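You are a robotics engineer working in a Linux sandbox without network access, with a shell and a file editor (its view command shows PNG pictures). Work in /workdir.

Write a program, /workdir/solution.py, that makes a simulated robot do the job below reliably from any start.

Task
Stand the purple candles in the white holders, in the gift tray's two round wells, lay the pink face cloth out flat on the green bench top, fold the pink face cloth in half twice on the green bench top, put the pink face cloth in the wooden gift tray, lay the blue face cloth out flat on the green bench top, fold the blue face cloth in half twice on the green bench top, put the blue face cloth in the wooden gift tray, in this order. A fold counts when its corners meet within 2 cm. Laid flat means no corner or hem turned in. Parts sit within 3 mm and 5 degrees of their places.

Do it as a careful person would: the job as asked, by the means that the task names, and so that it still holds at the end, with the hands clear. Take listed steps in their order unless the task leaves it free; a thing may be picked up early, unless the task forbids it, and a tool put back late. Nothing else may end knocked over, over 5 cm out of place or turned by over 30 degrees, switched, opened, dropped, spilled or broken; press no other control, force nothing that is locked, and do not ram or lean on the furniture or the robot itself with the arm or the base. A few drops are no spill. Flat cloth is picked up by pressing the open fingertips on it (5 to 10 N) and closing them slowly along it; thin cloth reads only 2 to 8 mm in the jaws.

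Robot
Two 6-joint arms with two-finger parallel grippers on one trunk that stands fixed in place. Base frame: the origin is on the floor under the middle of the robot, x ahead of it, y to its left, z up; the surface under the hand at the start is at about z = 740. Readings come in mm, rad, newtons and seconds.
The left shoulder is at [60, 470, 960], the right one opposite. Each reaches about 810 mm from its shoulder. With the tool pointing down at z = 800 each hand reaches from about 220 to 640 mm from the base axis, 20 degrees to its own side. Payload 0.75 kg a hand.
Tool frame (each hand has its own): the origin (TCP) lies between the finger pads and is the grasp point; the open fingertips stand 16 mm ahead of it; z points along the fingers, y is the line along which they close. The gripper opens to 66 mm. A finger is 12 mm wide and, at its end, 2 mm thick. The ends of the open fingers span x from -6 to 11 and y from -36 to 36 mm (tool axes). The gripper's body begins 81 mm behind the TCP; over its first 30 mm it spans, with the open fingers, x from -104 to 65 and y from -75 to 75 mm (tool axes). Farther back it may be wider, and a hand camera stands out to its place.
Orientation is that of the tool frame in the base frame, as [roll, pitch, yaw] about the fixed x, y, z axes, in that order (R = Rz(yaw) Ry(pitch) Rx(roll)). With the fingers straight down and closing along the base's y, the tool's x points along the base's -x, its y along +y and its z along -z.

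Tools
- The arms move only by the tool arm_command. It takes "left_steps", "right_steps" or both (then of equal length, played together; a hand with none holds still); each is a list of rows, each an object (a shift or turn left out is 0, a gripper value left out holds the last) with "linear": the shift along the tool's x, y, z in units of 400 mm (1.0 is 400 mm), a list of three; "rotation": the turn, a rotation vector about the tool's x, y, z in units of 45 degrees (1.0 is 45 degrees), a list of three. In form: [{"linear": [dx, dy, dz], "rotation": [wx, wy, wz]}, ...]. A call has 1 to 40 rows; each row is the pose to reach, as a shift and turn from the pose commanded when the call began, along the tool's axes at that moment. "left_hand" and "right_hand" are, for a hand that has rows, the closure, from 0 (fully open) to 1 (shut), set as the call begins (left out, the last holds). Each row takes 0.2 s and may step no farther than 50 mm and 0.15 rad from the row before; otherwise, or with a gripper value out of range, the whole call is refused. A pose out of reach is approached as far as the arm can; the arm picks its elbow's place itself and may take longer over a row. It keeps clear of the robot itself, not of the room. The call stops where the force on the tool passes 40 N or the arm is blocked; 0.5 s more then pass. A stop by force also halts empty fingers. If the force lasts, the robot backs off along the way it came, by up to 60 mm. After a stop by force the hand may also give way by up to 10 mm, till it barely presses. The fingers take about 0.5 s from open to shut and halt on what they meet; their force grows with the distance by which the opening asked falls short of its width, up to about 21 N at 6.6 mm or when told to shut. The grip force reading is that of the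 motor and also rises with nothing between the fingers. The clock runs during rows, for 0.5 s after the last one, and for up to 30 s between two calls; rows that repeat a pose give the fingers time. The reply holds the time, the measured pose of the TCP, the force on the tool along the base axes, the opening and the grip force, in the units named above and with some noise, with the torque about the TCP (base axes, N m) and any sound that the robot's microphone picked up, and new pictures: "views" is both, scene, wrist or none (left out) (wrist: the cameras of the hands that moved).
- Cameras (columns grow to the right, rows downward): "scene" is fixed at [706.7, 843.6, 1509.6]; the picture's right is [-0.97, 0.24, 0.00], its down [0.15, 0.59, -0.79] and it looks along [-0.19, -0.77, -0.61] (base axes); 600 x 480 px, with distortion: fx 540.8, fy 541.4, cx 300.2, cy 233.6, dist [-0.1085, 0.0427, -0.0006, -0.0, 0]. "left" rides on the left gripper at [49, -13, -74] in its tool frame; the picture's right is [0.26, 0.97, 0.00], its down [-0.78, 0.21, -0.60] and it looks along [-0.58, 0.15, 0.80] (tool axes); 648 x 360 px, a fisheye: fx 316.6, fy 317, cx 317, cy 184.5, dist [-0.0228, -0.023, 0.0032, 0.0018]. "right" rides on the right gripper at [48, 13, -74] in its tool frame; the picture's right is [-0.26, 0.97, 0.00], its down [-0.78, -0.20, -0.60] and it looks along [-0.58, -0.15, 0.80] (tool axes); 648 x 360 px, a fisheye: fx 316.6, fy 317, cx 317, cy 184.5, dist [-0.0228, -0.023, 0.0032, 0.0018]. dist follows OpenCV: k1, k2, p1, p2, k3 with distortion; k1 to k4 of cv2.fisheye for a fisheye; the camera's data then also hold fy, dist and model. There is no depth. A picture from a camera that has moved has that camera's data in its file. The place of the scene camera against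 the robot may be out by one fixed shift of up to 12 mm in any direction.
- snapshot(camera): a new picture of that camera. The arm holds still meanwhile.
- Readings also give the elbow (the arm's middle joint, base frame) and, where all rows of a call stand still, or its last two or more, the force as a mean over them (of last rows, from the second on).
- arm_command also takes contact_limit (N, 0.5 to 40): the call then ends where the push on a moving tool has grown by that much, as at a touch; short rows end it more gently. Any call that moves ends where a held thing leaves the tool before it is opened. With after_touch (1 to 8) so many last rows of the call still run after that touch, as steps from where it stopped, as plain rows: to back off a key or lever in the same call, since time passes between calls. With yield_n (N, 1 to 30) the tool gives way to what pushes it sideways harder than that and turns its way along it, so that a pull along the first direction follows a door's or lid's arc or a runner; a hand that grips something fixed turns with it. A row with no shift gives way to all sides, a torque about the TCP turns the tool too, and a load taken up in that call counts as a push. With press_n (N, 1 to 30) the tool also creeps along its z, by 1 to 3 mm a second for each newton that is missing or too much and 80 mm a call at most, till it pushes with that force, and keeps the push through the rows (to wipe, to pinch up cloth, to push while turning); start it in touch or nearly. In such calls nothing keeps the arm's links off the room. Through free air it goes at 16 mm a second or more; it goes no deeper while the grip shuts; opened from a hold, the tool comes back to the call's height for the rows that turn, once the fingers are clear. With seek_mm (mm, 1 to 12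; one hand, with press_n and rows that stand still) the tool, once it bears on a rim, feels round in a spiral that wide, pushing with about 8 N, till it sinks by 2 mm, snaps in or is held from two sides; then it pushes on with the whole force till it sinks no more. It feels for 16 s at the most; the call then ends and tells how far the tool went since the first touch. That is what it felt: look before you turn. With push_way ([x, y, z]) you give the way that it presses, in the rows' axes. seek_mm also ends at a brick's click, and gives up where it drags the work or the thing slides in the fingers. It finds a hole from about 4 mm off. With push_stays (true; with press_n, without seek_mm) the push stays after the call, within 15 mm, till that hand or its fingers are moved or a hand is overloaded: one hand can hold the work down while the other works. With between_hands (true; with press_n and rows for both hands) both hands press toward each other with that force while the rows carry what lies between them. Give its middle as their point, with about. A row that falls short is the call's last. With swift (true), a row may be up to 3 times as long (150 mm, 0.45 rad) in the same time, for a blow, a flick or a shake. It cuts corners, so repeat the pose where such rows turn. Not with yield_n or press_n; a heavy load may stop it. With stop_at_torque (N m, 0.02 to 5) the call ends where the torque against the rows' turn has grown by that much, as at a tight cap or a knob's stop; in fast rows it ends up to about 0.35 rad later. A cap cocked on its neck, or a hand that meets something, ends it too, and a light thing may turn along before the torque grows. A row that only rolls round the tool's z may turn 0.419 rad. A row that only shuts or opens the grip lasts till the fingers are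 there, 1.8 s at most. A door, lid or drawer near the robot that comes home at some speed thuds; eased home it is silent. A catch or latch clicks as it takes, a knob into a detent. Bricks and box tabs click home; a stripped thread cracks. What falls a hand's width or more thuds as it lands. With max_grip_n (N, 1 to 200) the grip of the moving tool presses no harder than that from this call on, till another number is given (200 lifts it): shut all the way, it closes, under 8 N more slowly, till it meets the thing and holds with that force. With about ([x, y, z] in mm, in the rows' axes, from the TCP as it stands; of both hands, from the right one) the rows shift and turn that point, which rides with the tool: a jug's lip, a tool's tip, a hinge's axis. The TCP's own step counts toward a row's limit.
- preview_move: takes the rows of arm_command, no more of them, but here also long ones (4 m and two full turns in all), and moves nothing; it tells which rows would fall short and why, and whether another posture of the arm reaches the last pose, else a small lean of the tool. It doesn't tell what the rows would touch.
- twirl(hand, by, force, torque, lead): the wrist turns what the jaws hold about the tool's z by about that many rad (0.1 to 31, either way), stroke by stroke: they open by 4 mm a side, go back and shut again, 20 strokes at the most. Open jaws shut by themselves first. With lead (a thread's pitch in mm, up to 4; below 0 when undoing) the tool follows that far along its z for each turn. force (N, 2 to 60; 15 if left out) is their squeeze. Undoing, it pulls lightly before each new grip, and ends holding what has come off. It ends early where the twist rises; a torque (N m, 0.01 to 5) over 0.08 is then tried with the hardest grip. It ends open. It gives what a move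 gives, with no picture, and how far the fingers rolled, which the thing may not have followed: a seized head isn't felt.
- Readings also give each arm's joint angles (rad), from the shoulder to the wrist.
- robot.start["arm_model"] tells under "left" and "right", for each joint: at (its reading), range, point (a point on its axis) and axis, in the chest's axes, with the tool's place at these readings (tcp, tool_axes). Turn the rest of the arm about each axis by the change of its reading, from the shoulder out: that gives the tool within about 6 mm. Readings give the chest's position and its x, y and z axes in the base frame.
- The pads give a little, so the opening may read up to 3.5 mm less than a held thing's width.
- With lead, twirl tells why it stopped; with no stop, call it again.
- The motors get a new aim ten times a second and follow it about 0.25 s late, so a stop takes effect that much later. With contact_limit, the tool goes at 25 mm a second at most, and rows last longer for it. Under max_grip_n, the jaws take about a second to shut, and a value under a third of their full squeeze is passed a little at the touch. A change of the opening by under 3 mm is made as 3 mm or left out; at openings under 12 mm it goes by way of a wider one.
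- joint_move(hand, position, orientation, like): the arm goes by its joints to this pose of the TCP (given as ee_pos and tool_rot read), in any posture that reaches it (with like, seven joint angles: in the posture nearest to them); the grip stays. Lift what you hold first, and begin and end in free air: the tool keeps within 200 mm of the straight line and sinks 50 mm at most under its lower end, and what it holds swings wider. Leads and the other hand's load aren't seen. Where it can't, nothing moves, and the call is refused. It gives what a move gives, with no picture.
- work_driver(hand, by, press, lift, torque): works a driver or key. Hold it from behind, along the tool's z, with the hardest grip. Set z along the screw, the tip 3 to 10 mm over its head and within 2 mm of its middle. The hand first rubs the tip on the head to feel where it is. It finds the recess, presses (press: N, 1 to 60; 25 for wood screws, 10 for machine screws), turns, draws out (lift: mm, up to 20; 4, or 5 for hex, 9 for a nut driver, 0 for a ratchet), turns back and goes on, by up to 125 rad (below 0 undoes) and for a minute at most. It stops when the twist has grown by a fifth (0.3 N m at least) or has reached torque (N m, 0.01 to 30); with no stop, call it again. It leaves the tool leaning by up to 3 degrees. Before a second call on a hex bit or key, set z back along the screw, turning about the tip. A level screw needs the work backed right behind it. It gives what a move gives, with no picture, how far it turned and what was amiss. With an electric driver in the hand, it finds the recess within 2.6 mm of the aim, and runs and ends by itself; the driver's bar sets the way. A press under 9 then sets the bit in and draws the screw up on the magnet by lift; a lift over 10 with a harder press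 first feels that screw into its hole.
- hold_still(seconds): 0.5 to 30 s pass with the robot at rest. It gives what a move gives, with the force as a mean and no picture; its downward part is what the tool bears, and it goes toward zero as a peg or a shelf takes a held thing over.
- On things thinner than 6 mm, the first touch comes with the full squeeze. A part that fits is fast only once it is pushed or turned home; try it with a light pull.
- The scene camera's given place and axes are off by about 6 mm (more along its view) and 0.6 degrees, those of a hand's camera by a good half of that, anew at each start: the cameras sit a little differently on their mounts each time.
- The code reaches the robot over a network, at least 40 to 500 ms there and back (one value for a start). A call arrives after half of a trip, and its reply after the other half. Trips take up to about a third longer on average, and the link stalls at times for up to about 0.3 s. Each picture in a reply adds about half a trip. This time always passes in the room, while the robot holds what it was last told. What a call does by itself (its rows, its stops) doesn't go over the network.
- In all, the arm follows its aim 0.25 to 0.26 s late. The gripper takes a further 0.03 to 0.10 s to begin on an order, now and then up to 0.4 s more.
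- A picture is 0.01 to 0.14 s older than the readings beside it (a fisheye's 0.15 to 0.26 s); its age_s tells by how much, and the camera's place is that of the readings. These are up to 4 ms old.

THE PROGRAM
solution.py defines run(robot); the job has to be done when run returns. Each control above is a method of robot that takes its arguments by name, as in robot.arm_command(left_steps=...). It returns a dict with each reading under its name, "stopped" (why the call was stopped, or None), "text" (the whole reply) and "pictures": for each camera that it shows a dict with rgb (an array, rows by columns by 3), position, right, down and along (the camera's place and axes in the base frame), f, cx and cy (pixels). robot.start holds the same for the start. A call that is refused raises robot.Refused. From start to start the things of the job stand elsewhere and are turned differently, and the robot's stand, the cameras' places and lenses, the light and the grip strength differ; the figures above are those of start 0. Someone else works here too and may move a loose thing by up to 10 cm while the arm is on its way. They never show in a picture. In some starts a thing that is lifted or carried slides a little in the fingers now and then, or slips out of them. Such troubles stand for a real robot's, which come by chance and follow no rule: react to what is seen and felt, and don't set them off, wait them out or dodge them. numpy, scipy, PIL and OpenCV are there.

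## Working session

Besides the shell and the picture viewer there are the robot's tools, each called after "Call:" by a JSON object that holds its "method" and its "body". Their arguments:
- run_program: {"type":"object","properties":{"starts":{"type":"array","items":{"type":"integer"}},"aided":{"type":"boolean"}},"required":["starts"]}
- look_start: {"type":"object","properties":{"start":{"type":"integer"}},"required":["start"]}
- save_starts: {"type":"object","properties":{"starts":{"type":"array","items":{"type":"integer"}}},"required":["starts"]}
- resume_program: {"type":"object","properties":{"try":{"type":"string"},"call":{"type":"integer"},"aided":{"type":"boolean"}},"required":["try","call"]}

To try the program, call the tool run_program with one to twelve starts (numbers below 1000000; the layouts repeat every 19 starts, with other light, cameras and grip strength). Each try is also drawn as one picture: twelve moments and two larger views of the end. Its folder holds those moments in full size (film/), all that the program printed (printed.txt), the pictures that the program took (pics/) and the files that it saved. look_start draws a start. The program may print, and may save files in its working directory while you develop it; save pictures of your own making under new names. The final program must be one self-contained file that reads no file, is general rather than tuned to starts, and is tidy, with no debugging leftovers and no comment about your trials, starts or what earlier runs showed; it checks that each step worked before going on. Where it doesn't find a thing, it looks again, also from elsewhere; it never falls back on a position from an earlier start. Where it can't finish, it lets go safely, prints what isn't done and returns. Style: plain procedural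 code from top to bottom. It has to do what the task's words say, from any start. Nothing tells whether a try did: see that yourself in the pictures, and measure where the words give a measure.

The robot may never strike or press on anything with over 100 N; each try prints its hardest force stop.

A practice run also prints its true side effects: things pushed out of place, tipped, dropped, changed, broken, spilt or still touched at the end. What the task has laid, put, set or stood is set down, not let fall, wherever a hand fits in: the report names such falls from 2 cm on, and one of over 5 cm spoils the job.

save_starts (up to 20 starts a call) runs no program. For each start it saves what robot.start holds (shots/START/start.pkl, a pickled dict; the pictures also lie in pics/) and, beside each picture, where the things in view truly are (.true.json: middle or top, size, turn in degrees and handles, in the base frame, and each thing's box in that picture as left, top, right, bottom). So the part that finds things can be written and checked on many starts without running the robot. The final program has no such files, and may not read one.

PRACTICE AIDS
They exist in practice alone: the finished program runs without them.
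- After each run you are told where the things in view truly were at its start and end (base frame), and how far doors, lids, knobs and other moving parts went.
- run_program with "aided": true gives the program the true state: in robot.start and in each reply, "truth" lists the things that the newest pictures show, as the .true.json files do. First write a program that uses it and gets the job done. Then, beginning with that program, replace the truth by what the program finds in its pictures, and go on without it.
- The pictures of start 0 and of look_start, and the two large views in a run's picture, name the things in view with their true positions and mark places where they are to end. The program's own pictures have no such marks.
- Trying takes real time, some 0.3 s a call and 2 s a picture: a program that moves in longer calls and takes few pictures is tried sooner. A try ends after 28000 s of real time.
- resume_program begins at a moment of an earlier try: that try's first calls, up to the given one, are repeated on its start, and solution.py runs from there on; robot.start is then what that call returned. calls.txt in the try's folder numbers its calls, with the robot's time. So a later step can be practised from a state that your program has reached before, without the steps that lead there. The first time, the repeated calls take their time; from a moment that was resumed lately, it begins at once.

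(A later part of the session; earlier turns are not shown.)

```bash
cd /workdir && cat src/p5_cloth.py
```

```text
# ---------------------------------------------------------------- taking hold of cloth

def hull_of(pose):
    return pose[:3] + HULL @ tool_axes(pose).T


def can_take(hand, pose):
    """Whether the hand reaches a pose, clear of its stand, the tray, the candles and what stands beside the bench."""
    points = hull_of(pose)
    local = to_tray(points)
    least = np.select([points[:, 0] < STAND_FRONT + 16.0, length(local[:, None, :2] - WELLS).min(axis=1) < 50.0,
                       np.all(np.abs(local[:, :2]) < TRAY_HALF + 12.0, axis=1),
                       np.abs(points[:, 1] - world['bench'][:, 1].mean()) > np.ptp(world['bench'][:, 1]) / 2 + 45.0],
                      [135.0, 88.0, TRAY_HEIGHT + 8.0, 80.0], 15.0)
    return np.all(local[:, 2] > least) and abs(pose[3] - arm_bearing(hand, pose)) < 2.6 and in_reach(hand, pose)


def clears_arm(pose, other, other_pose):
    """Whether a hand in this pose keeps away from the other arm."""
    arm = rig[other]['shoulder'] + np.linspace(0.0, 0.85, 12)[:, None] * wrist_offset(other, other_pose[:3], tool_axes(other_pose))
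    return length(hull_of(pose)[:, None, :2] - arm[:, :2]).min() > 110.0


def holding(hands):
    return all(0.4 < rig[hand]['width'] < 22.0 for hand in hands)


def carry(stations, **options):
    """Take cloth through stations, each a pose by hand; None if it slipped or the hands were held up."""
    reply = move({hand: [station[hand] for station in stations] for hand in stations[0]}, **options)
    arrived = all(length(rig[hand]['pose'][:3] - pose[:3]) < 45.0 for hand, pose in stations[-1].items())
    if not (arrived and holding(stations[0])): dbg('CARRY FAILED', arrived, [rig[h]['width'] for h in stations[0]])
    return reply if arrived and holding(stations[0]) else None


def pressing(hands, force):
    way = np.mean([rig[hand]['sent_axes'].T @ -UP for hand in hands], axis=0)
    return {'press_n': force, 'push_way': way.tolist()}


def correct_height(hand, error):
    rig[hand]['shift'] = rig[hand]['shift'] - UP * np.clip(error, -5.0, 5.0)
    update_pose(hand)


def let_go_of_cloth(hands, opening=40.0):
    stay(hands, 2, grip=opening)
    move({hand: [raised(hand, 60.0)] for hand in hands})


def look_at_holds(name, holds, poses, look):
    """Bring the hands, turned as in poses, over their holds and correct these; gives the hands that don't see theirs."""
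    back, past, search = look
    paths = {}
    for hand, pose in poses.items():
        view = backed(shifted(pose, at_height(holds[hand]['place'] + past * heading(pose[3]), 0.0) - tip_of(pose)), back)
        view = reaching(hand, tip_of(view), view[3], view[4:])
        paths[hand] = [raised(hand, 130.0), shifted(view, UP * 25.0), view] if look == FAR_LOOK else [view]
    reply = move(paths, speed=200.0 if look == FAR_LOOK else 140.0, grip=30.0, rest=2, views='wrist')
    return [hand for hand in holds if not sight_hold(picture(hand, reply), name, holds[hand], search)]


def pinch_ways(hand, hold, swings, wanted_lean):
    """The cost, the lean and the pose of each way in which a hand can pinch a hold across its first side."""
    (along, inward), ways = hold['sides'][0], []
    tip = at_height(hold['place'] + hold['inset'] * along + 8.0 * inward, 0.0)
    for swing, lean in itertools.product(swings, np.arange(-0.6, 0.86, 0.06)):
        pose = rolled_pose(hand, tip, bearing(along) + swing, lean, 0.08 * inward)
        if in_reach(hand, backed(pose, 100.0)) and can_take(hand, shifted(pose, UP * -4.0)):
            ways.append((abs(np.sin(swing)) + abs(lean - wanted_lean), lean, pose))
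    return ways


def hand_extent(lean):
    """How far a hand stands out from its fingertips in the direction in which it faces."""
    return max(104.0 * np.cos(lean) - 100.0 * np.sin(lean), 50.0 - 216.0 * np.sin(lean))


def pinch_poses(holds):
    """The best poses for one hand or for both to pinch their holds, or None."""
    if len(holds) == 1:
        (hand, hold), = holds.items()
        ways = [way for choice in (hold, other_side(hold))
                for way in pinch_ways(hand, choice, (0.0, 0.5, -0.5, np.pi, np.pi + 0.5, np.pi - 0.5), 0.0)]
        return {hand: min(ways, key=lambda way: way[0])[2]} if ways else None
    spacing = length(holds['left']['place'] - holds['right']['place']) - sum(hold['inset'] for hold in holds.values())
    ways = itertools.product(*(pinch_ways(hand, holds[hand], (0.0, 0.25, -0.25, 0.5, -0.5), 0.24) for hand in HANDS))
    for left, right in sorted(ways, key=lambda pair: pair[0][0] + pair[1][0]):
        if (hand_extent(left[1]) + hand_extent(right[1]) + 20.0 < spacing
                and clears_arm(left[2], 'right', right[2]) and clears_arm(right[2], 'left', left[2])):
            return {'left': left[2], 'right': right[2]}
    return None


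def touch_down(poses, opening, force):
    """Press the open fingertips on the bench or the cloth; gives the height of each hand's lower fingertip."""
    hands = list(poses)
    move({hand: [raised(hand, 32.0)] + [shifted(pose, UP * height) for height in (28.0, 11.0, 0.0)]
          for hand, pose in poses.items()}, speed=[120.0, 140.0, 100.0, 40.0], grip=opening)
    stay(hands, 6, **pressing(hands, force))
    return {hand: tip_of(rig[hand]['pose'])[2] - abs(rig[hand]['axes'][2, 1]) * opening / 2 - TABLE for hand in hands}


def pinch(poses):
    """Pinch up cloth; gives the hands that come away empty."""
    hands, heights = list(poses), touch_down(poses, 40.0, 6.5)
    stay(hands, 4, grip=0.0, **pressing(hands, 6.5))
    for hand in hands: dbg('pinched', hand, poses[hand], 'z %.1f' % heights[hand], tip_of(rig[hand]['pose']) - tip_of(poses[hand]), 'B', 'W', rig[hand]['width'])
    empty = [hand for hand in hands if not holding([hand])]
    for hand in hands:
        if 0.4 < rig[hand]['width'] < THIN:
            correct_height(hand, 0.6 * (heights[hand] - 2.0))
    if empty:
        let_go_of_cloth(hands)
    return empty


def take_holds(name, holds, doubts):
    """Close in on holds by the hands' cameras and pinch them; False, with the places noted as doubtful, if that fails."""
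    places, poses = {hand: hold['place'] for hand, hold in holds.items()}, pinch_poses(holds)
    for look in (FAR_LOOK, NEAR_LOOK):
        unseen = look_at_holds(name, holds, poses, look)
        poses = pinch_poses(holds)
        if unseen or poses is None:
            dbg('NOT SIGHTED' if poses else 'NO POSES')
            doubts += [(places[hand], 0.3 if unseen or len(holds) == 1 else 0.55) for hand in unseen or holds]
            return False
    empty = pinch(poses)
    doubts += [(places[hand], 0.6) for hand in empty]
    return not empty


def scoop(hand, name, corner, lean, steps):
    """Grip all layers of a folded cloth's side edge by a near corner; False if the hand comes away empty.

    Each step tells how far the lower finger has slid under the edge, and how far inward and above it the upper one is.
    """
    inward, forward = corner['sides'][0]
    view = {hand: rolled_pose(hand, at_height(corner['place'], 0.0), bearing(forward), lean, 0.45 * inward)}
    if any(look_at_holds(name, {hand: corner}, view, look) for look in (FAR_LOOK, NEAR_LOOK)):
        return False
    edge = edge_hold(corner['place'] + corner['inset'] * forward, (forward, inward))

    def jaws(under, gap, rise):
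        tip = at_height(edge['place'] + (under + gap / 2) * inward, rise / 2)
        return rolled_pose(hand, tip, bearing(forward), lean, np.arctan2(rise, gap) * inward), np.hypot(gap, rise)

    if look_at_holds(name, {hand: edge}, {hand: jaws(*steps[0])[0]}, NEAR_LOOK):
        return False
    pose, opening = jaws(*steps[0])
    lowest = touch_down({hand: pose}, opening, V['force'])[hand]
    correct_height(hand, lowest)
    if V.get('watch'): picture(hand)
    for step in steps[1:]:
        pose, opening = jaws(*step)
        go(hand, pose, speed=25.0, grip=opening, rest=1, views='wrist' if V.get('watch') else None, **pressing([hand], V['force']))
    stay([hand], 4, grip=0.0, **pressing([hand], V['force']))
    dbg('scooped', hand, 'z %.1f depth %.1f' % (lowest, (tip_of(rig[hand]['pose'])[:2] - edge['place']) @ inward), 'W', rig[hand]['width'], 'lean %.2f' % lean)
    return holding([hand])


# ---------------------------------------------------------------- laying a cloth out flat

def work_line():
    """The y of a flat cloth's middle: beside the tray, far enough from it for the cameras to see its edge."""
    gap = 46.0 if world['eye'][1] < world['tray'][1] else 36.0
    return max(world['tray'][1] + TRAY_HALF[1] + gap + CLOTH / 2, -40.0)


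def drag_out(hand):
    """Let the cloth hang from one hand and draw it out along the bench; gives the doubt about the place let go."""
    start, thin = max(world['tray'][1] + TRAY_HALF[1] + 55.0, -45.0), rig[hand]['width'] < THIN
    end = min(start + 355.0, world['bench'][1, 1] - 40.0) if hand == 'left' else start + 150.0
    pose = rig[hand]['pose']
    lifted = [raised(hand, 190.0 if pose[1] > start - 100.0 else 340.0), reaching(hand, at_height([385.0, start + 60.0], 375.0), 0.0)]
    drawn = [reaching(hand, at_height([385.0, y], height), 0.0)
             for y, height in ((start, 360.0), ((start + end) / 2, 185.0), (end, 10.0))]
    if carry([{hand: pose} for pose in lifted], speed=200.0):
        carry([{hand: pose} for pose in drawn], speed=170.0)
    let_go_of_cloth([hand], 50.0)
    return [(rig[hand]['pose'][:2], 0.65 if thin else 0.45)]


def facing_pair(middle, height, spacing):
    """Poses of both hands that hold a hem across the robot's front."""
    lean = next(lean for lean in np.arange(0.25 if height > 100.0 else 0.15, 1.5, 0.05) if 2 * hand_extent(lean) + 20.0 < spacing)
    return {hand: reaching(hand, at_height(middle + [0.0, SIDE[hand] * spacing / 2], height),
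                           -SIDE[hand] * np.pi / 2, np.array([0.0, -SIDE[hand] * lean])) for hand in HANDS}


def lay_down(holds):
    """Let the cloth hang between both hands and lay it down toward the robot; gives the doubts about the places let go."""
    full, corners = CLOTH - 35.0, [SIDE[hand] for hand in HANDS if holds[hand]['inset'] > 0.0]
    gap, near = length(tip_of(rig['left']['pose']) - tip_of(rig['right']['pose'])), 304.0
    trust = {hand: 0.6 if rig[hand]['width'] < THIN else 0.35 for hand in HANDS}
    spacing = min(full, gap + (15.0 if len(corners) == 2 else 3.0))
    across = work_line() + sum(corners) * (full - spacing) / 2
    across = next((y for y in across + np.arange(0.0, 150.0, 10.0)
                   if can_take('right', facing_pair(np.array([near, y]), 6.0, spacing)['right'])), across + 150.0)
    top = 280.0 if len(corners) == 2 else 340.0
    start, hung = {hand: raised(hand, 50.0) for hand in HANDS}, facing_pair(np.array([470.0, across]), top, spacing)
    stations = [start]
    for share in (0.25, 0.5, 0.75):
        poses = {hand: start[hand] + share * (hung[hand] - start[hand]) for hand in HANDS}
        line = tip_of(poses['left']) - tip_of(poses['right'])
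        stations.append({hand: shifted(poses[hand], SIDE[hand] * unit(line) * (gap - length(line)) / 2) for hand in HANDS})
    way = [facing_pair(np.array([x, across]), height, spacing)
           for x, height in ((610.0, top), (470.0, 160.0), (near + 37.0, 40.0), (near, 6.0))]
    if not (carry(stations + [hung], speed=170.0) and carry(way[:1], rest=1) and carry(way[1:], speed=150.0)):
        return free_hands()
    let_go_of_cloth(HANDS)
    return [(rig[hand]['pose'][:2], trust[hand]) for hand in HANDS]


def free_hands():
    """After a move that went wrong: lay down what still hangs from a hand, and open both."""
    high = [hand for hand in HANDS if holding([hand]) and tip_of(rig[hand]['pose'])[2] > TABLE + 45.0]
    shut = [hand for hand in HANDS if rig[hand]['width'] < 22.0 and hand not in high[:1]]
    if shut:
        let_go_of_cloth(shut)
    if not high:
        return []
    park([hand for hand in HANDS if hand != high[0]])
    return drag_out(high[0])


def hem_holds(outline, corners):
    """Pairs of holds along a stretch of the outline that begins at a corner, each with its merit."""
    pairs = []
    for first, second in itertools.permutations(corners, 2):
        line = second['place'] - first['place']
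        facing = min(first['sides'][0][0] @ unit(line), -second['sides'][1][0] @ unit(line))
        if 0.75 * CLOTH < length(line) < CLOTH + 18.0 and facing > 0.8:
            pairs.append((1.5 * first['merit'] * second['merit'] * facing, first, other_side(second)))
    for corner, way in itertools.product(corners, (1, -1)):
        run = straight_run(outline, corner['index'], way)
        span = min(length(run[-1] - corner['place']) - 18.0, CLOTH - 20.0)
        if span > 135.0:
            index = np.abs(length(run - corner['place']) - span).argmin()
            point = edge_hold(run[index], side_of(run[index - 20] - run[index], -way))
            pairs.append((0.9 * corner['merit'] * span / CLOTH, corner if way == 1 else other_side(corner), point))
    return pairs


def spread_out(name, outline, both_hands, doubts):
    """One move toward a flat cloth: lay it down by a hem if both hands can take one, else draw it out by a corner."""
    corners = outline_corners(outline)
    for corner in corners:
        corner['merit'] *= np.prod([trust for place, trust in doubts if length(corner['place'] - place) < 38.0])
        corner['merit'] *= 1.0 if on_bench(corner['place'], -20.0) else 0.3
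    options = [(merit, dict(zip(HANDS, holds))) for merit, *pair in hem_holds(outline, corners) if both_hands
               for holds in (pair, pair[::-1]) if merit > 0.33
               and unit(holds[0]['place'] - holds[1]['place'])[1] > -0.35]
    options.sort(key=lambda option: -option[0] - 0.01 * unit(option[1]['left']['place'] - option[1]['right']['place'])[1])
    toward_camera = unit(world['eye'][:2] - outline.mean(axis=0))
    corners.sort(key=lambda corner: -corner['merit'] * (1.0 + 0.3 * unit(corner['place'] - outline.mean(axis=0)) @ toward_camera))
    options += [(corner['merit'], {hand: corner}) for hand in HANDS for corner in corners]
    for merit, holds in options:
        if pinch_poses(holds):
            dbg('PLAN', '%.2f' % merit, {h: (x['place'], x['inset']) for h, x in holds.items()})
            if take_holds(name, holds, doubts):
                doubts[:] = lay_down(holds) if len(holds) == 2 else drag_out(*holds)
            return len(holds)
    raise GiveUp('the %s face cloth is out of reach' % name)


def make_room(name, pic):
    """Draw a cloth that waits its turn out of the place where the other one is spread; False if there is no need."""
    outline = cloth_outline(pic, name)
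    if outline is None:
        return False
    inside = np.minimum(575.0 - outline[:, 0], work_line() + CLOTH / 2 + 30.0 - outline[:, 1])
    index = inside.argmax()
    holds = {'left': edge_hold(outline[index], side_of(outline[(index + 6) % len(outline)] - outline[index - 6], 1))}
    if inside[index] < 0.0 or not pinch_poses(holds):
        return False
    dbg('MAKE ROOM', outline[index], inside[index])
    if take_holds(name, holds, []):
        goal = np.array([640.0, world['bench'][1, 1] - 90.0])
        carry([{'left': pose} for pose in (raised('left', 120.0), *(reaching('left', at_height(goal, height), 0.0) for height in (120.0, 35.0)))])
        let_go_of_cloth(['left'])
    return True


# ---------------------------------------------------------------- folding and packing

def far_corners(shape):
    return {hand: corner_of(shape, 1, SIDE[hand], 17.0) for hand in HANDS}


def fold_once(name, shape):
    """Bring the far corners onto the near ones with both hands; False if that went wrong.

    Drawing the cloth taut first tells how much of it went into the fingers. The upper half is laid a little to the
    right, as the second fold takes up more of the lower half.
    """
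    holds, (forward, left) = far_corners(shape), shape['axes']
    if not take_holds(name, holds, []):
        return False
    tell(name, 'pinched')
    goals = {hand: corner_of(shape, -1, SIDE[hand], hold['inset']) for hand, hold in holds.items()}
    taut = {hand: reaching(hand, at_height(tip_of(rig[hand]['pose'])[:2] + 18.0 * forward, 9.0), rig[hand]['pose'][3],
                           rig[hand]['pose'][4:]) for hand in HANDS}
    if carry([taut], speed=60.0) is None:
        return False
    starts = {hand: rig[hand]['pose'] for hand in HANDS}
    tell(name, 'taut'); dbg('taut tips', [tip_of(p) for p in starts.values()], 'insets', [round(g['inset']) for g in goals.values()])
    for hand, goal in goals.items():
        goal['place'] += holds[hand]['place'] - far_corners(shape)[hand]['place'] + 38.0 * forward

    def station(share, height, twist=0.0, aside=0.0):
        poses = {}
        for hand, goal in goals.items():
            start, tip, along = starts[hand], tip_of(starts[hand])[:2], goal['sides'][0][0]
            gathered = np.clip(CLOTH - (tip - goal['place']) @ forward, 8.0, 42.0)
            end = goal['place'] + goal['inset'] * along + (gathered - 1.5 + 3.5 * SIDE[hand]) * forward - aside * left
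            yaw = start[3] + min(1.0, 2 * share) * wrap(bearing(along) - start[3])
            poses[hand] = reaching(hand, at_height(tip * (1 - share) + end * share, height), yaw - SIDE[hand] * twist,
                                   start[4:] * (1 - share) + 0.1 * heading(yaw) * share)
        return poses

    arc = [(0.06, 38.0), (0.25, 82.0), (0.5, 98.0, 0.1), (0.7, 86.0, 0.25), (0.83, 62.0, 0.35)]
    reply = carry([station(*step) for step in arc], speed=120.0, rest=2, views='wrist')
    if reply is None:
        return False
    for hand, goal in goals.items():
        sight_hold(picture(hand, reply), name, goal, 26, 0.2)
    tell(name, 'arc'); dbg('goals', [g['place'] for g in goals.values()], 'gathered', [round(CLOTH - (tip_of(starts[h])[:2] - g['place']) @ forward) for h, g in goals.items()])
    if carry([station(0.96, 28.0, 0.0, 6.0), station(1.0, 13.0, 0.0, 6.0)], speed=60.0, rest=1) is None:
        return False
    tell(name, 'down')
    let_go_of_cloth(HANDS, 30.0)
    return True


def fold_again(name, shape):
    """Draw the strip to the left and turn its left half over like a page; False if that went wrong."""
    hand, lean, held = 'left', 0.15, corner_of(shape, -1, 1, 38.0)
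    V['force'] = 5.5
    if not scoop(hand, name, held, lean, [(-9.0, 45.0, 6.5)]):
        return False
    tip, span, inset = tip_of(rig[hand]['pose'])[:2], CLOTH - 33.0, held['inset']

    def page(place, height, roll, axis, twist=0.0):
        yaw = bearing(axis) - np.pi / 2 - twist
        return {hand: rolled_pose(hand, at_height(place, height), yaw, lean - 0.5 * twist, roll * axis)}

    nearest = next(y for y in np.arange(0.0, 400.0, 5.0)
                   if in_reach(hand, page([tip[0], y], 25.0, 0.5, np.array([0.0, 1.0]))[hand]))
    start, axis = np.array([tip[0], max(nearest + span - 15.0, tip[1] + 25.0)]), heading(np.pi / 2 - 0.07)
    reply = carry([{hand: shifted(rig[hand]['pose'], UP * 14.0)}, page(start, 20.0, -0.45, axis)], speed=120.0, rest=1, views='scene')
    if reply is None:
        return False
    start, forward = tip_of(rig[hand]['pose'])[:2], turned(axis, -np.pi / 2)
    corner = {'place': start - span * axis - inset * forward, 'sides': [(forward, axis), (axis, forward)], 'inset': inset}
    seen = sight_hold(picture('scene', reply), name, corner, 35, 0.2)
    tell(name, 'dragged')
    dbg('tail', corner['place'], seen, 'W', rig[hand]['width'], 'tip', tip_of(rig[hand]['pose']))

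    def station(share, height, roll, twist=0.0):
        line = start - corner['place']
        axis = turned(unit(line), np.arcsin(inset / length(line)))
        end = corner['place'] + (inset + 3.0) * turned(axis, -np.pi / 2) + 28.0 * axis
        return page(start + share * (end - start), height, roll, axis, twist)

    arc = [(0.06, 42.0, -0.3), (0.25, 78.0, -0.1), (0.5, 92.0, 0.2, 0.1), (0.66, 84.0, 0.35, 0.2), (0.8, 66.0, 0.4, 0.3)]
    reply = carry([station(*step) for step in arc], speed=120.0, rest=2, views='wrist')
    if reply is None:
        return False
    seen = sight_hold(picture(hand, reply), name, corner, 22, 0.2)
    if carry([station(0.94, 46.0, 0.45), station(1.0, 36.0, 0.45)], speed=60.0, rest=1) is None:
        return False
    dbg('fold 2 at', tip_of(rig[hand]['pose']), 'W', rig[hand]['width'], 'edge', corner['place'], seen)
    stay([hand], 2, grip=58.0)
    go(hand, station(1.08, 60.0, 0.4)[hand], station(1.1, 90.0, 0.3)[hand], speed=80.0)
    return True


def put_in_tray(name, shape, trial=False):
    """Carry the folded cloth by its open edge and lay it in the tray; False if it didn't get there."""
    hand, yaw, corner = 'right', world['tray'][2], corner_of(shape, -1, -1, V['inset3'])
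    way = [(40.0, 165.0, 0.7), (35.0, 115.0, 0.65), (0.0, 75.0, 0.6), (-20.0, 45.0, 0.6), (-28.0, 22.0, 0.6)]
    if V['t'] == 'B':
        way[3:] = [(-12.0, 58.0, 0.55), (-22.0, 38.0, 0.5)]

    def station(across, height, roll, lean):
        tip = from_tray([SPOTS[name] - shape['sides'][0] / 2 + corner['inset'], across, height])
        return rolled_pose(hand, tip, yaw, lean, roll * heading(yaw + np.pi / 2))

    def reaches(lean):
        grasp = rolled_pose(hand, at_height(corner['place'] + [corner['inset'], 25.0], 5.0), 0.0, lean, np.array([0.0, 0.4]))
        return all(in_reach(hand, pose) for pose in [grasp] + [station(*step, lean) for step in way])

    lean = next(filter(reaches, np.arange(0.0, 0.7, 0.05)), 0.7)
    V['force'] = V['f3']
    if not scoop(hand, name, corner, lean, SCOOPS[V['s3']]):
        return False
    pose = rig[hand]['pose']; tell(name, 'scooped')
    if not carry([{hand: shifted(pose, UP * 35.0)}, {hand: shifted(pose, [0.0, 15.0, 70.0])}], speed=100.0, rest=2, views='wrist'):
        return False
    dbg('lifted W', rig[hand]['width']); tell(name, 'lifted')
    if trial:
        tip, inward = tip_of(pose)[:2], corner['sides'][0][0]
        def back(off, height, roll):
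            return rolled_pose(hand, at_height(tip + off * inward, height), pose[3], lean, roll * inward)
        if V['t'] == 'A':
            carry([{hand: back(0.0, 40.0, 0.6)}, {hand: back(-8.0, 17.0, 0.6)}], speed=80.0, rest=1)
            stay([hand], 2, grip=34.0)
            go(hand, back(-30.0, 43.0, 0.55), back(-46.0, 90.0, 0.4), speed=80.0)
        else:
            carry([{hand: back(4.0, 53.0, 0.55)}, {hand: back(-6.0, 33.0, 0.5)}], speed=80.0, rest=1)
            stay([hand], 2, grip=60.0)
            go(hand, back(-20.0, 65.0, 0.4), back(-30.0, 100.0, 0.3), speed=80.0)
        return False
    if not carry([{hand: shifted(pose, [0.0, 10.0, 165.0])}], speed=120.0, rest=2, views='both'):
        return False
    tell(name, 'hung')
    if not carry([{hand: station(*way[0], lean)}], speed=120.0, rest=2, views='scene'):
        return False
    dbg('over tray W', rig[hand]['width']); tell(name, 'over')
    if not carry([{hand: station(*step, lean)} for step in way[1:]], speed=80.0, rest=1, views='wrist'):
        return False
    if V['t'] == 'A':
        stay([hand], 2, grip=34.0)
        go(hand, station(-50.0, 48.0, 0.55, lean), station(-66.0, 100.0, 0.4, lean), speed=80.0)
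    else:
        stay([hand], 2, grip=60.0)
        go(hand, station(-36.0, 70.0, 0.4, lean), station(-45.0, 105.0, 0.3, lean), speed=80.0)
    return True


def take_out(name, shape):
    """Pinch the uppermost corner of a cloth in the tray and draw the cloth out on the bench again."""
    kind = int(RNG[0].integers(3))
    tip = at_height(corner_of(shape, -1, -1, 0.0)['place'] + np.array([(30.0, 42.0), (20.0, 30.0), (60.0, 60.0)][kind]) @ shape['axes'], 18.0)
    touch_down({'right': reaching('right', tip, world['tray'][2] + (np.pi / 2 if kind == 1 else 0.0))}, 62.0, 7.0)
    stay(['right'], 7, grip=0.0, max_grip_n=7.0, **pressing(['right'], 7.0))
    stay(['right'], 2, grip=0.0, max_grip_n=200.0)
    dbg('take out', kind, 'W', rig['right']['width'])
    return drag_out('right') if holding(['right']) else free_hands()


def has_shape(shape, folds):
    """Whether the outline is that of a cloth that lies flat (0 folds) or is neatly folded once or twice."""
    wanted = np.array([[CLOTH, CLOTH], [CLOTH / 2 + 3.0, CLOTH + 4.0], [CLOTH / 2 + 6.0, CLOTH / 2 + 5.0]])[folds]
    return np.abs(shape['sides'] - wanted).max() < 16.0 and shape['misfit'] < (17.0, 19.0, 24.0)[folds]
```

```bash
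cd /workdir && cat dev/x3.py; cat dev/vs.py; cat build.sh; cat dev/wrap.py
```

```text
V = dict(t='A', inset3=48.0, s3='A', f3=5.5)
RNG = [None]
SCOOPS = {'A': [(-9.5, 47.5, 17.0), (4.6, 33.4, 17.0), (15.0, 23.0, 17.0), (23.0, 15.0, 17.0)],
          'D': [(-9.0, 49.0, 24.0), (12.0, 28.0, 23.0), (25.0, 15.0, 16.0)],
          'S': [(-8.0, 34.0, 28.0), (30.0, 34.0, 28.0), (30.0, 18.0, 17.0)],
          'E': [(-8.0, 60.0, 23.0), (14.0, 38.0, 23.0), (32.0, 20.0, 19.0)]}


def pick_variants():
    r = RNG[0]
    V.update(t=str(r.choice(list('AB'))), s3=str(r.choice(list('ADDSSEE'))), f3=float(r.choice([4.0, 7.0])), inset3=float(r.choice([36.0, 48.0])))


def check_views(name, shape, folds, hand='right'):
    f, l = shape['axes']; h = 18.0 if folds == 3 else 0.0
    for tag, d, back, height, lean in [('y', f, shape['sides'][0] / 2 - 10.0, 110.0, 0.0), ('d', unit(f + l), 120.0, 45.0, 0.35)][:1 + (folds == 3)]:
        tip = at_height(shape['middle'] - d * back, height + h)
        go(hand, raised(hand, 100.0), reaching(hand, tip + UP * 40, bearing(d), lean * d), reaching(hand, tip, bearing(d), lean * d), grip=OPEN, rest=2, views='wrist'); tell(name, 'check%d%s' % (folds, tag))


def pack_cloth(name, rounds, until):
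    for _ in range(4):
        try:
            return pack_cloth_(name, rounds, until)
        except Exception:
            dbg('EXC', _tb.format_exc())


def pack_cloth_(name, rounds, until):
    folds, doubts, stale, widest, rooms, trials = 0, [], 0, 0.0, 0, 0
    while _CLK[0] < until:
        doubts += free_hands()
        pic = picture('scene', park(views='scene'))
        c = tell(name, 'folds %d' % folds)
        if name == 'pink' and folds == 0 and rooms < 3 and make_room('blue', pic):
            rooms += 1
            continue
        outline = cloth_outline(pic, name)
        if outline is None:
            continue
        if np.all(np.abs(to_tray(at_height(outline.mean(axis=0), 0.0))[:2]) < TRAY_HALF):
            shape = rectangle(cloth_outline(pic, name, 18.0, world['tray'][:2] + np.array([[-220.0, -130.0], [220.0, 130.0]])), heading(world['tray'][2]))
            dbg('in tray', shape['sides'], 'misfit %.0f' % shape['misfit'], to_tray(at_height(shape['middle'], 0.0))[:2] - [SPOTS[name], 0.0])
            if folds == 3:
                check_views(name, shape, 3)
                rounds -= 1
                if rounds == 0 or _CLK[0] > until - 200:
                    return
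            doubts, folds = take_out(name, shape), 0
            continue
        shape = rectangle(outline)
        dbg('SHAPE', folds, shape['sides'], 'misfit %.0f area %.2f' % (shape['misfit'], area(outline) / CLOTH ** 2), shape['middle'])
        if folds == 3 or (folds == 2 and length(c[:, None, :2] - c[:, :2]).max() > 40.0) or (folds < 2 and not has_shape(shape, folds)):
            folds = 0
        if folds == 2:
            find_tray(pic)
            if trials == 0:
                check_views(name, shape, 2)
            pick_variants(); V['watch'] = trials < 2; dbg('SCOOPV', V)
            trials += 1
            folds += put_in_tray(name, shape, trials < 5 and _CLK[0] < until - 80 and shape['middle'][1] > work_line() - 10.0)
            V['watch'] = False
        elif folds == 1:
            folds += fold_again(name, shape)
        elif has_shape(shape, 0) and shape['axes'][0, 0] > 0.96 and pinch_poses(far_corners(shape)):
            dbg('VARIANTS', V)
            folds += fold_once(name, shape)
            stale, widest, doubts, trials = 0, 0.0, [], 0
        else:
            stale = 0 if area(outline) > 1.03 * widest else stale + 1
            widest = max(widest, area(outline))
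            if spread_out(name, outline, stale < 2, doubts) == 1:
                stale, widest = 0, 0.0


def run(robot):
    set_up(robot)
    RNG[0] = np.random.default_rng(int(abs(rig['left']['read_at'][0] * 1000 + rig['right']['read_at'][1] * 77)))
    survey()
    stand_candles()
    dbg('CANDLES DONE')
    try:
        pack_cloth('pink', 3, 950.0)
        dbg('PACKED pink')
    except GiveUp as problem:
        dbg('GAVE UP', problem)
    free_hands()
    park()


"""vs.py RUNPREFIX: per-attempt variant table"""
import sys, glob, re, ast, numpy as np, pickle
def rd(x):
    return np.array([[int(v) for v in p.split(',')] for p in re.findall(r'-?\d+,-?\d+,-?\d+',x)],float)
def spread(c): return np.linalg.norm(c[:,None,:2]-c[:,:2],axis=-1).max()
def load(prefix):
    R=[]
    for run in sorted(glob.glob(f'/workdir/runs/{prefix}*'),key=lambda r:(r.split('/')[-1][:3],int(r.split('start')[1].split('_')[0]))):
        e=None; c0=None
        for l in open(run+'/dbg.txt'):
            m=re.match(r'\[(\d+) (\d+)s\] (.*)',l)
            if not m: continue
            n,t,x=m.groups(); n=int(n)
            if x.startswith('TRUTH folds 0'):
                c0=rd(x); e=None; name=x.split()[3]
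            elif x.startswith('VARIANTS'):
                c=c0; o=np.argsort(c[:,0]); near,far=o[:2],o[2:]
                nr,nl=near[np.argsort(c[near,1])]; fr,fl=far[np.argsort(c[far,1])]
                e=dict(run=run.split('/')[-1],n=n,V=ast.literal_eval(x[9:]),name=name,pw=[],sw=[],sd=[],N={}); R.append(e); idx=[nr,fr,fl,nl]; e['flat']=c[idx]
            elif e is None: continue
            elif x.startswith('TRUTH'):
                tag=x.split()[1]+(x.split()[2] if x.split()[1]=='folds' else '')
                if tag not in e: e[tag]=rd(x)[idx]; e['N'][tag]=n
            elif x.startswith('pinched'): e['pw'].append(float(x.split()[-1]))
            elif x.startswith('scooped'): e['sw'].append(float(x.split(' W ')[1].split()[0])); e['sd'].append(float(x.split('depth ')[1].split()[0]))
            elif x.startswith('goals'): e['g']=ast.literal_eval(x.split('gathered')[1].strip())
            elif x.startswith('over tray'): e['ow']=float(x.split()[-1])
            elif x.startswith('take out'): e['out']=(int(x.split()[2]),float(x.split()[-1]))
            elif x.startswith('SHAPE') or x.startswith('in tray'): e.setdefault('shape',[]).append(x)
            elif 'CARRY FAILED' in x: e['slip']=n
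    return R
if __name__=='__main__':
    f=lambda v:'%3d,%3d'%(v[0],v[1])
    for e in load(sys.argv[1]):
        V=e['V']; s='%s %3d p%s%s '%(e['run'][9:].rjust(2),e['n'],V.get('pinch'),V.get('f1'))+' '.join('%.1f'%w for w in e['pw'])
        if 'folds1' in e:
            c=e['folds1']; s+=' g%-8s F1 L %s R %s'%(str(e.get('g')).replace(' ',''),f(c[2]-c[3]),f(c[1]-c[0]))
        if e['sw']: s+=' | s%s%d f%s w%.1f'%(V['s2'],V['inset2'],V['f2'],e['sw'][0])
        if 'folds2' in e:
            c=e['folds2']; s+=' '+' '.join(f(c[k]-c[0]) for k in (1,2,3))+' (%d)'%spread(c)
        if len(e['sw'])>1: s+=' | s%s%d t%s w%.1f'%(V['s3'],V['inset3'],V['t'],e['sw'][1])
        if 'over' in e: s+=' o%.1f(%d)'%(e['ow'],spread(e['over']))
        if 'folds3' in e:
            c=e['folds3']; s+=' '+' '.join(f(c[k]-c[0]) for k in (1,2,3))+' (%d)'%spread(c)
        if 'slip' in e: s+=' SLIP'
        print(s)
#!/bin/bash
# usage: build.sh experiment.py [run call]   (dev build with logging)
cd /workdir; cat src/p*.py $1 dev/wrap.py > solution.py
if [ -n "$2" ]; then python3 - "$2" "$3" >> solution.py <<'PY'
import sys, json, pickle
run, n = 'runs/' + sys.argv[1], int(sys.argv[2])
L = [json.loads(l) for l in open(run + '/log.jsonl')]
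e = [x for x in L[:n + 1] if 'rig' in x][-1]
s = int(run.split('start')[1].split('_')[0])
model = e['rig']['left'].get('model') and {h: e['rig'][h]['model'] for h in ('left', 'right')} or pickle.load(open(f'shots/{s % 19}/start.pkl', 'rb'))['arm_model']
print('STATE = ' + repr({'rig': e['rig'], 'world': e['world'], 'model': model}))
PY
fi
python3 -m py_compile solution.py && date


# ======== development only ========
import json as _json, time as _time, traceback as _tb, pickle as _pk
_N = [0]; _T0 = [0]; TRUTH = {}; _CLK = [0]
np.set_printoptions(precision=1, suppress=True, linewidth=200)


def dbg(*a):
    txt = ' '.join(('%.2f' % x) if isinstance(x, float) else str(x) for x in a)
    with open('dbg.txt', 'a') as f:
        f.write('[%d %.0fs] %s\n' % (_N[0] - 1, _CLK[0], txt))


def dump(name, **k):
    with open('d%03d_%s.pkl' % (_N[0] - 1, name), 'wb') as f:
        _pk.dump(k, f)


def _plain(v):
    if isinstance(v, dict): return {k: _plain(x) for k, x in v.items() if k not in ('robot', 'model_')}
    if isinstance(v, (list, tuple)): return [_plain(x) for x in v]
    return v.tolist() if hasattr(v, 'tolist') else v


def _log(name, kw, r):
    e = {k: v for k, v in r.items() if k not in ('pictures', 'text', 'arm_model')}
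    e['call'] = name; e['real'] = _time.time() - _T0[0]
    e['kw'] = {k: (len(v) if k.endswith('steps') else v) for k, v in kw.items()}
    e['last'] = {k: v[-1] for k, v in kw.items() if k.endswith('steps')}
    e['pics'] = {c: {k: v for k, v in p.items() if k != 'rgb'} for c, p in (r.get('pictures') or {}).items()}
    if e['pics']:
        e['rig'] = rig; e['world'] = {k: v for k, v in world.items() if k != 'heaps'}
    for c, p in (r.get('pictures') or {}).items():
        cv2.imwrite('n%03d_%s.png' % (_N[0], c), np.ascontiguousarray(p['rgb'][:, :, ::-1]))
    for t in r.get('truth') or []:
        if 'cloth' in t['name']: TRUTH[t['name'].split()[0]] = t
    with open('log.jsonl', 'a') as f:
        f.write(_json.dumps(_plain(e)) + '\n')
    _N[0] += 1; _CLK[0] = r.get('clock', _CLK[0])
    if r.get('stopped'): dbg('STOPPED', r['stopped'][:110])
    for k in r:
        if 'out of reach' in k: dbg('SHORT', k[:6], r[k])
    if 'sound' in r.get('text', ''): dbg('SOUND', [l for l in r['text'].split('\n') if 'sound' in l])


class _Proxy:
    def __init__(self, robot):
        self._r = robot; self.start = robot.start; self.Refused = robot.Refused
        _T0[0] = _time.time(); _log('start', {}, robot.start)

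    def __getattr__(self, name):
        def call(**kw):
            r = getattr(self._r, name)(**kw)
            _log(name, kw, r)
            return r
        return call


def _arr(v):
    if isinstance(v, dict): return {k: (x if k == 'model' else _arr(x)) for k, x in v.items()}
    if isinstance(v, list):
        try: return np.array(v, float) if v and v[0] is not None and not isinstance(v[0], str) else v
        except Exception: return v
    return v


def resume(robot):
    rig.clear(); world.clear()
    rig.update(_arr(STATE['rig'])); world.update(_arr(STATE['world'])); rig['robot'] = robot
    for h in HANDS:
        rig[h]['model'] = STATE['model'][h]; rig[h]['lead'] = np.zeros(7)
    take_readings(robot.hold_still(seconds=0.5))
    for h in HANDS: rig[h]['sent_axes'] = rig[h]['read_axes']


def tell(name='pink', tag=''):
    if name not in TRUTH: return
    t = TRUTH[name]; c = np.array(t['own_corners'])
    dbg('TRUTH', tag, name, ' '.join('%d,%d,%d' % (p[0], p[1], p[2] - 740) for p in c), 'sides', length((c - np.roll(c, -1, 0))[:, :2]).round().astype(int).tolist(),
        'spread %d' % length(c[:, None, :2] - c[:, :2]).max(), 'open', t.get('lies_open'), 'top %d' % (t.get('top_z', 740) - 740))
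    return c


_run = run


def run(robot):
    try:
        _run(_Proxy(robot))
    except Exception:
        dbg(_tb.format_exc()); print(_tb.format_exc()[-700:])
    print('real %.0f s' % (_time.time() - _T0[0]))
```

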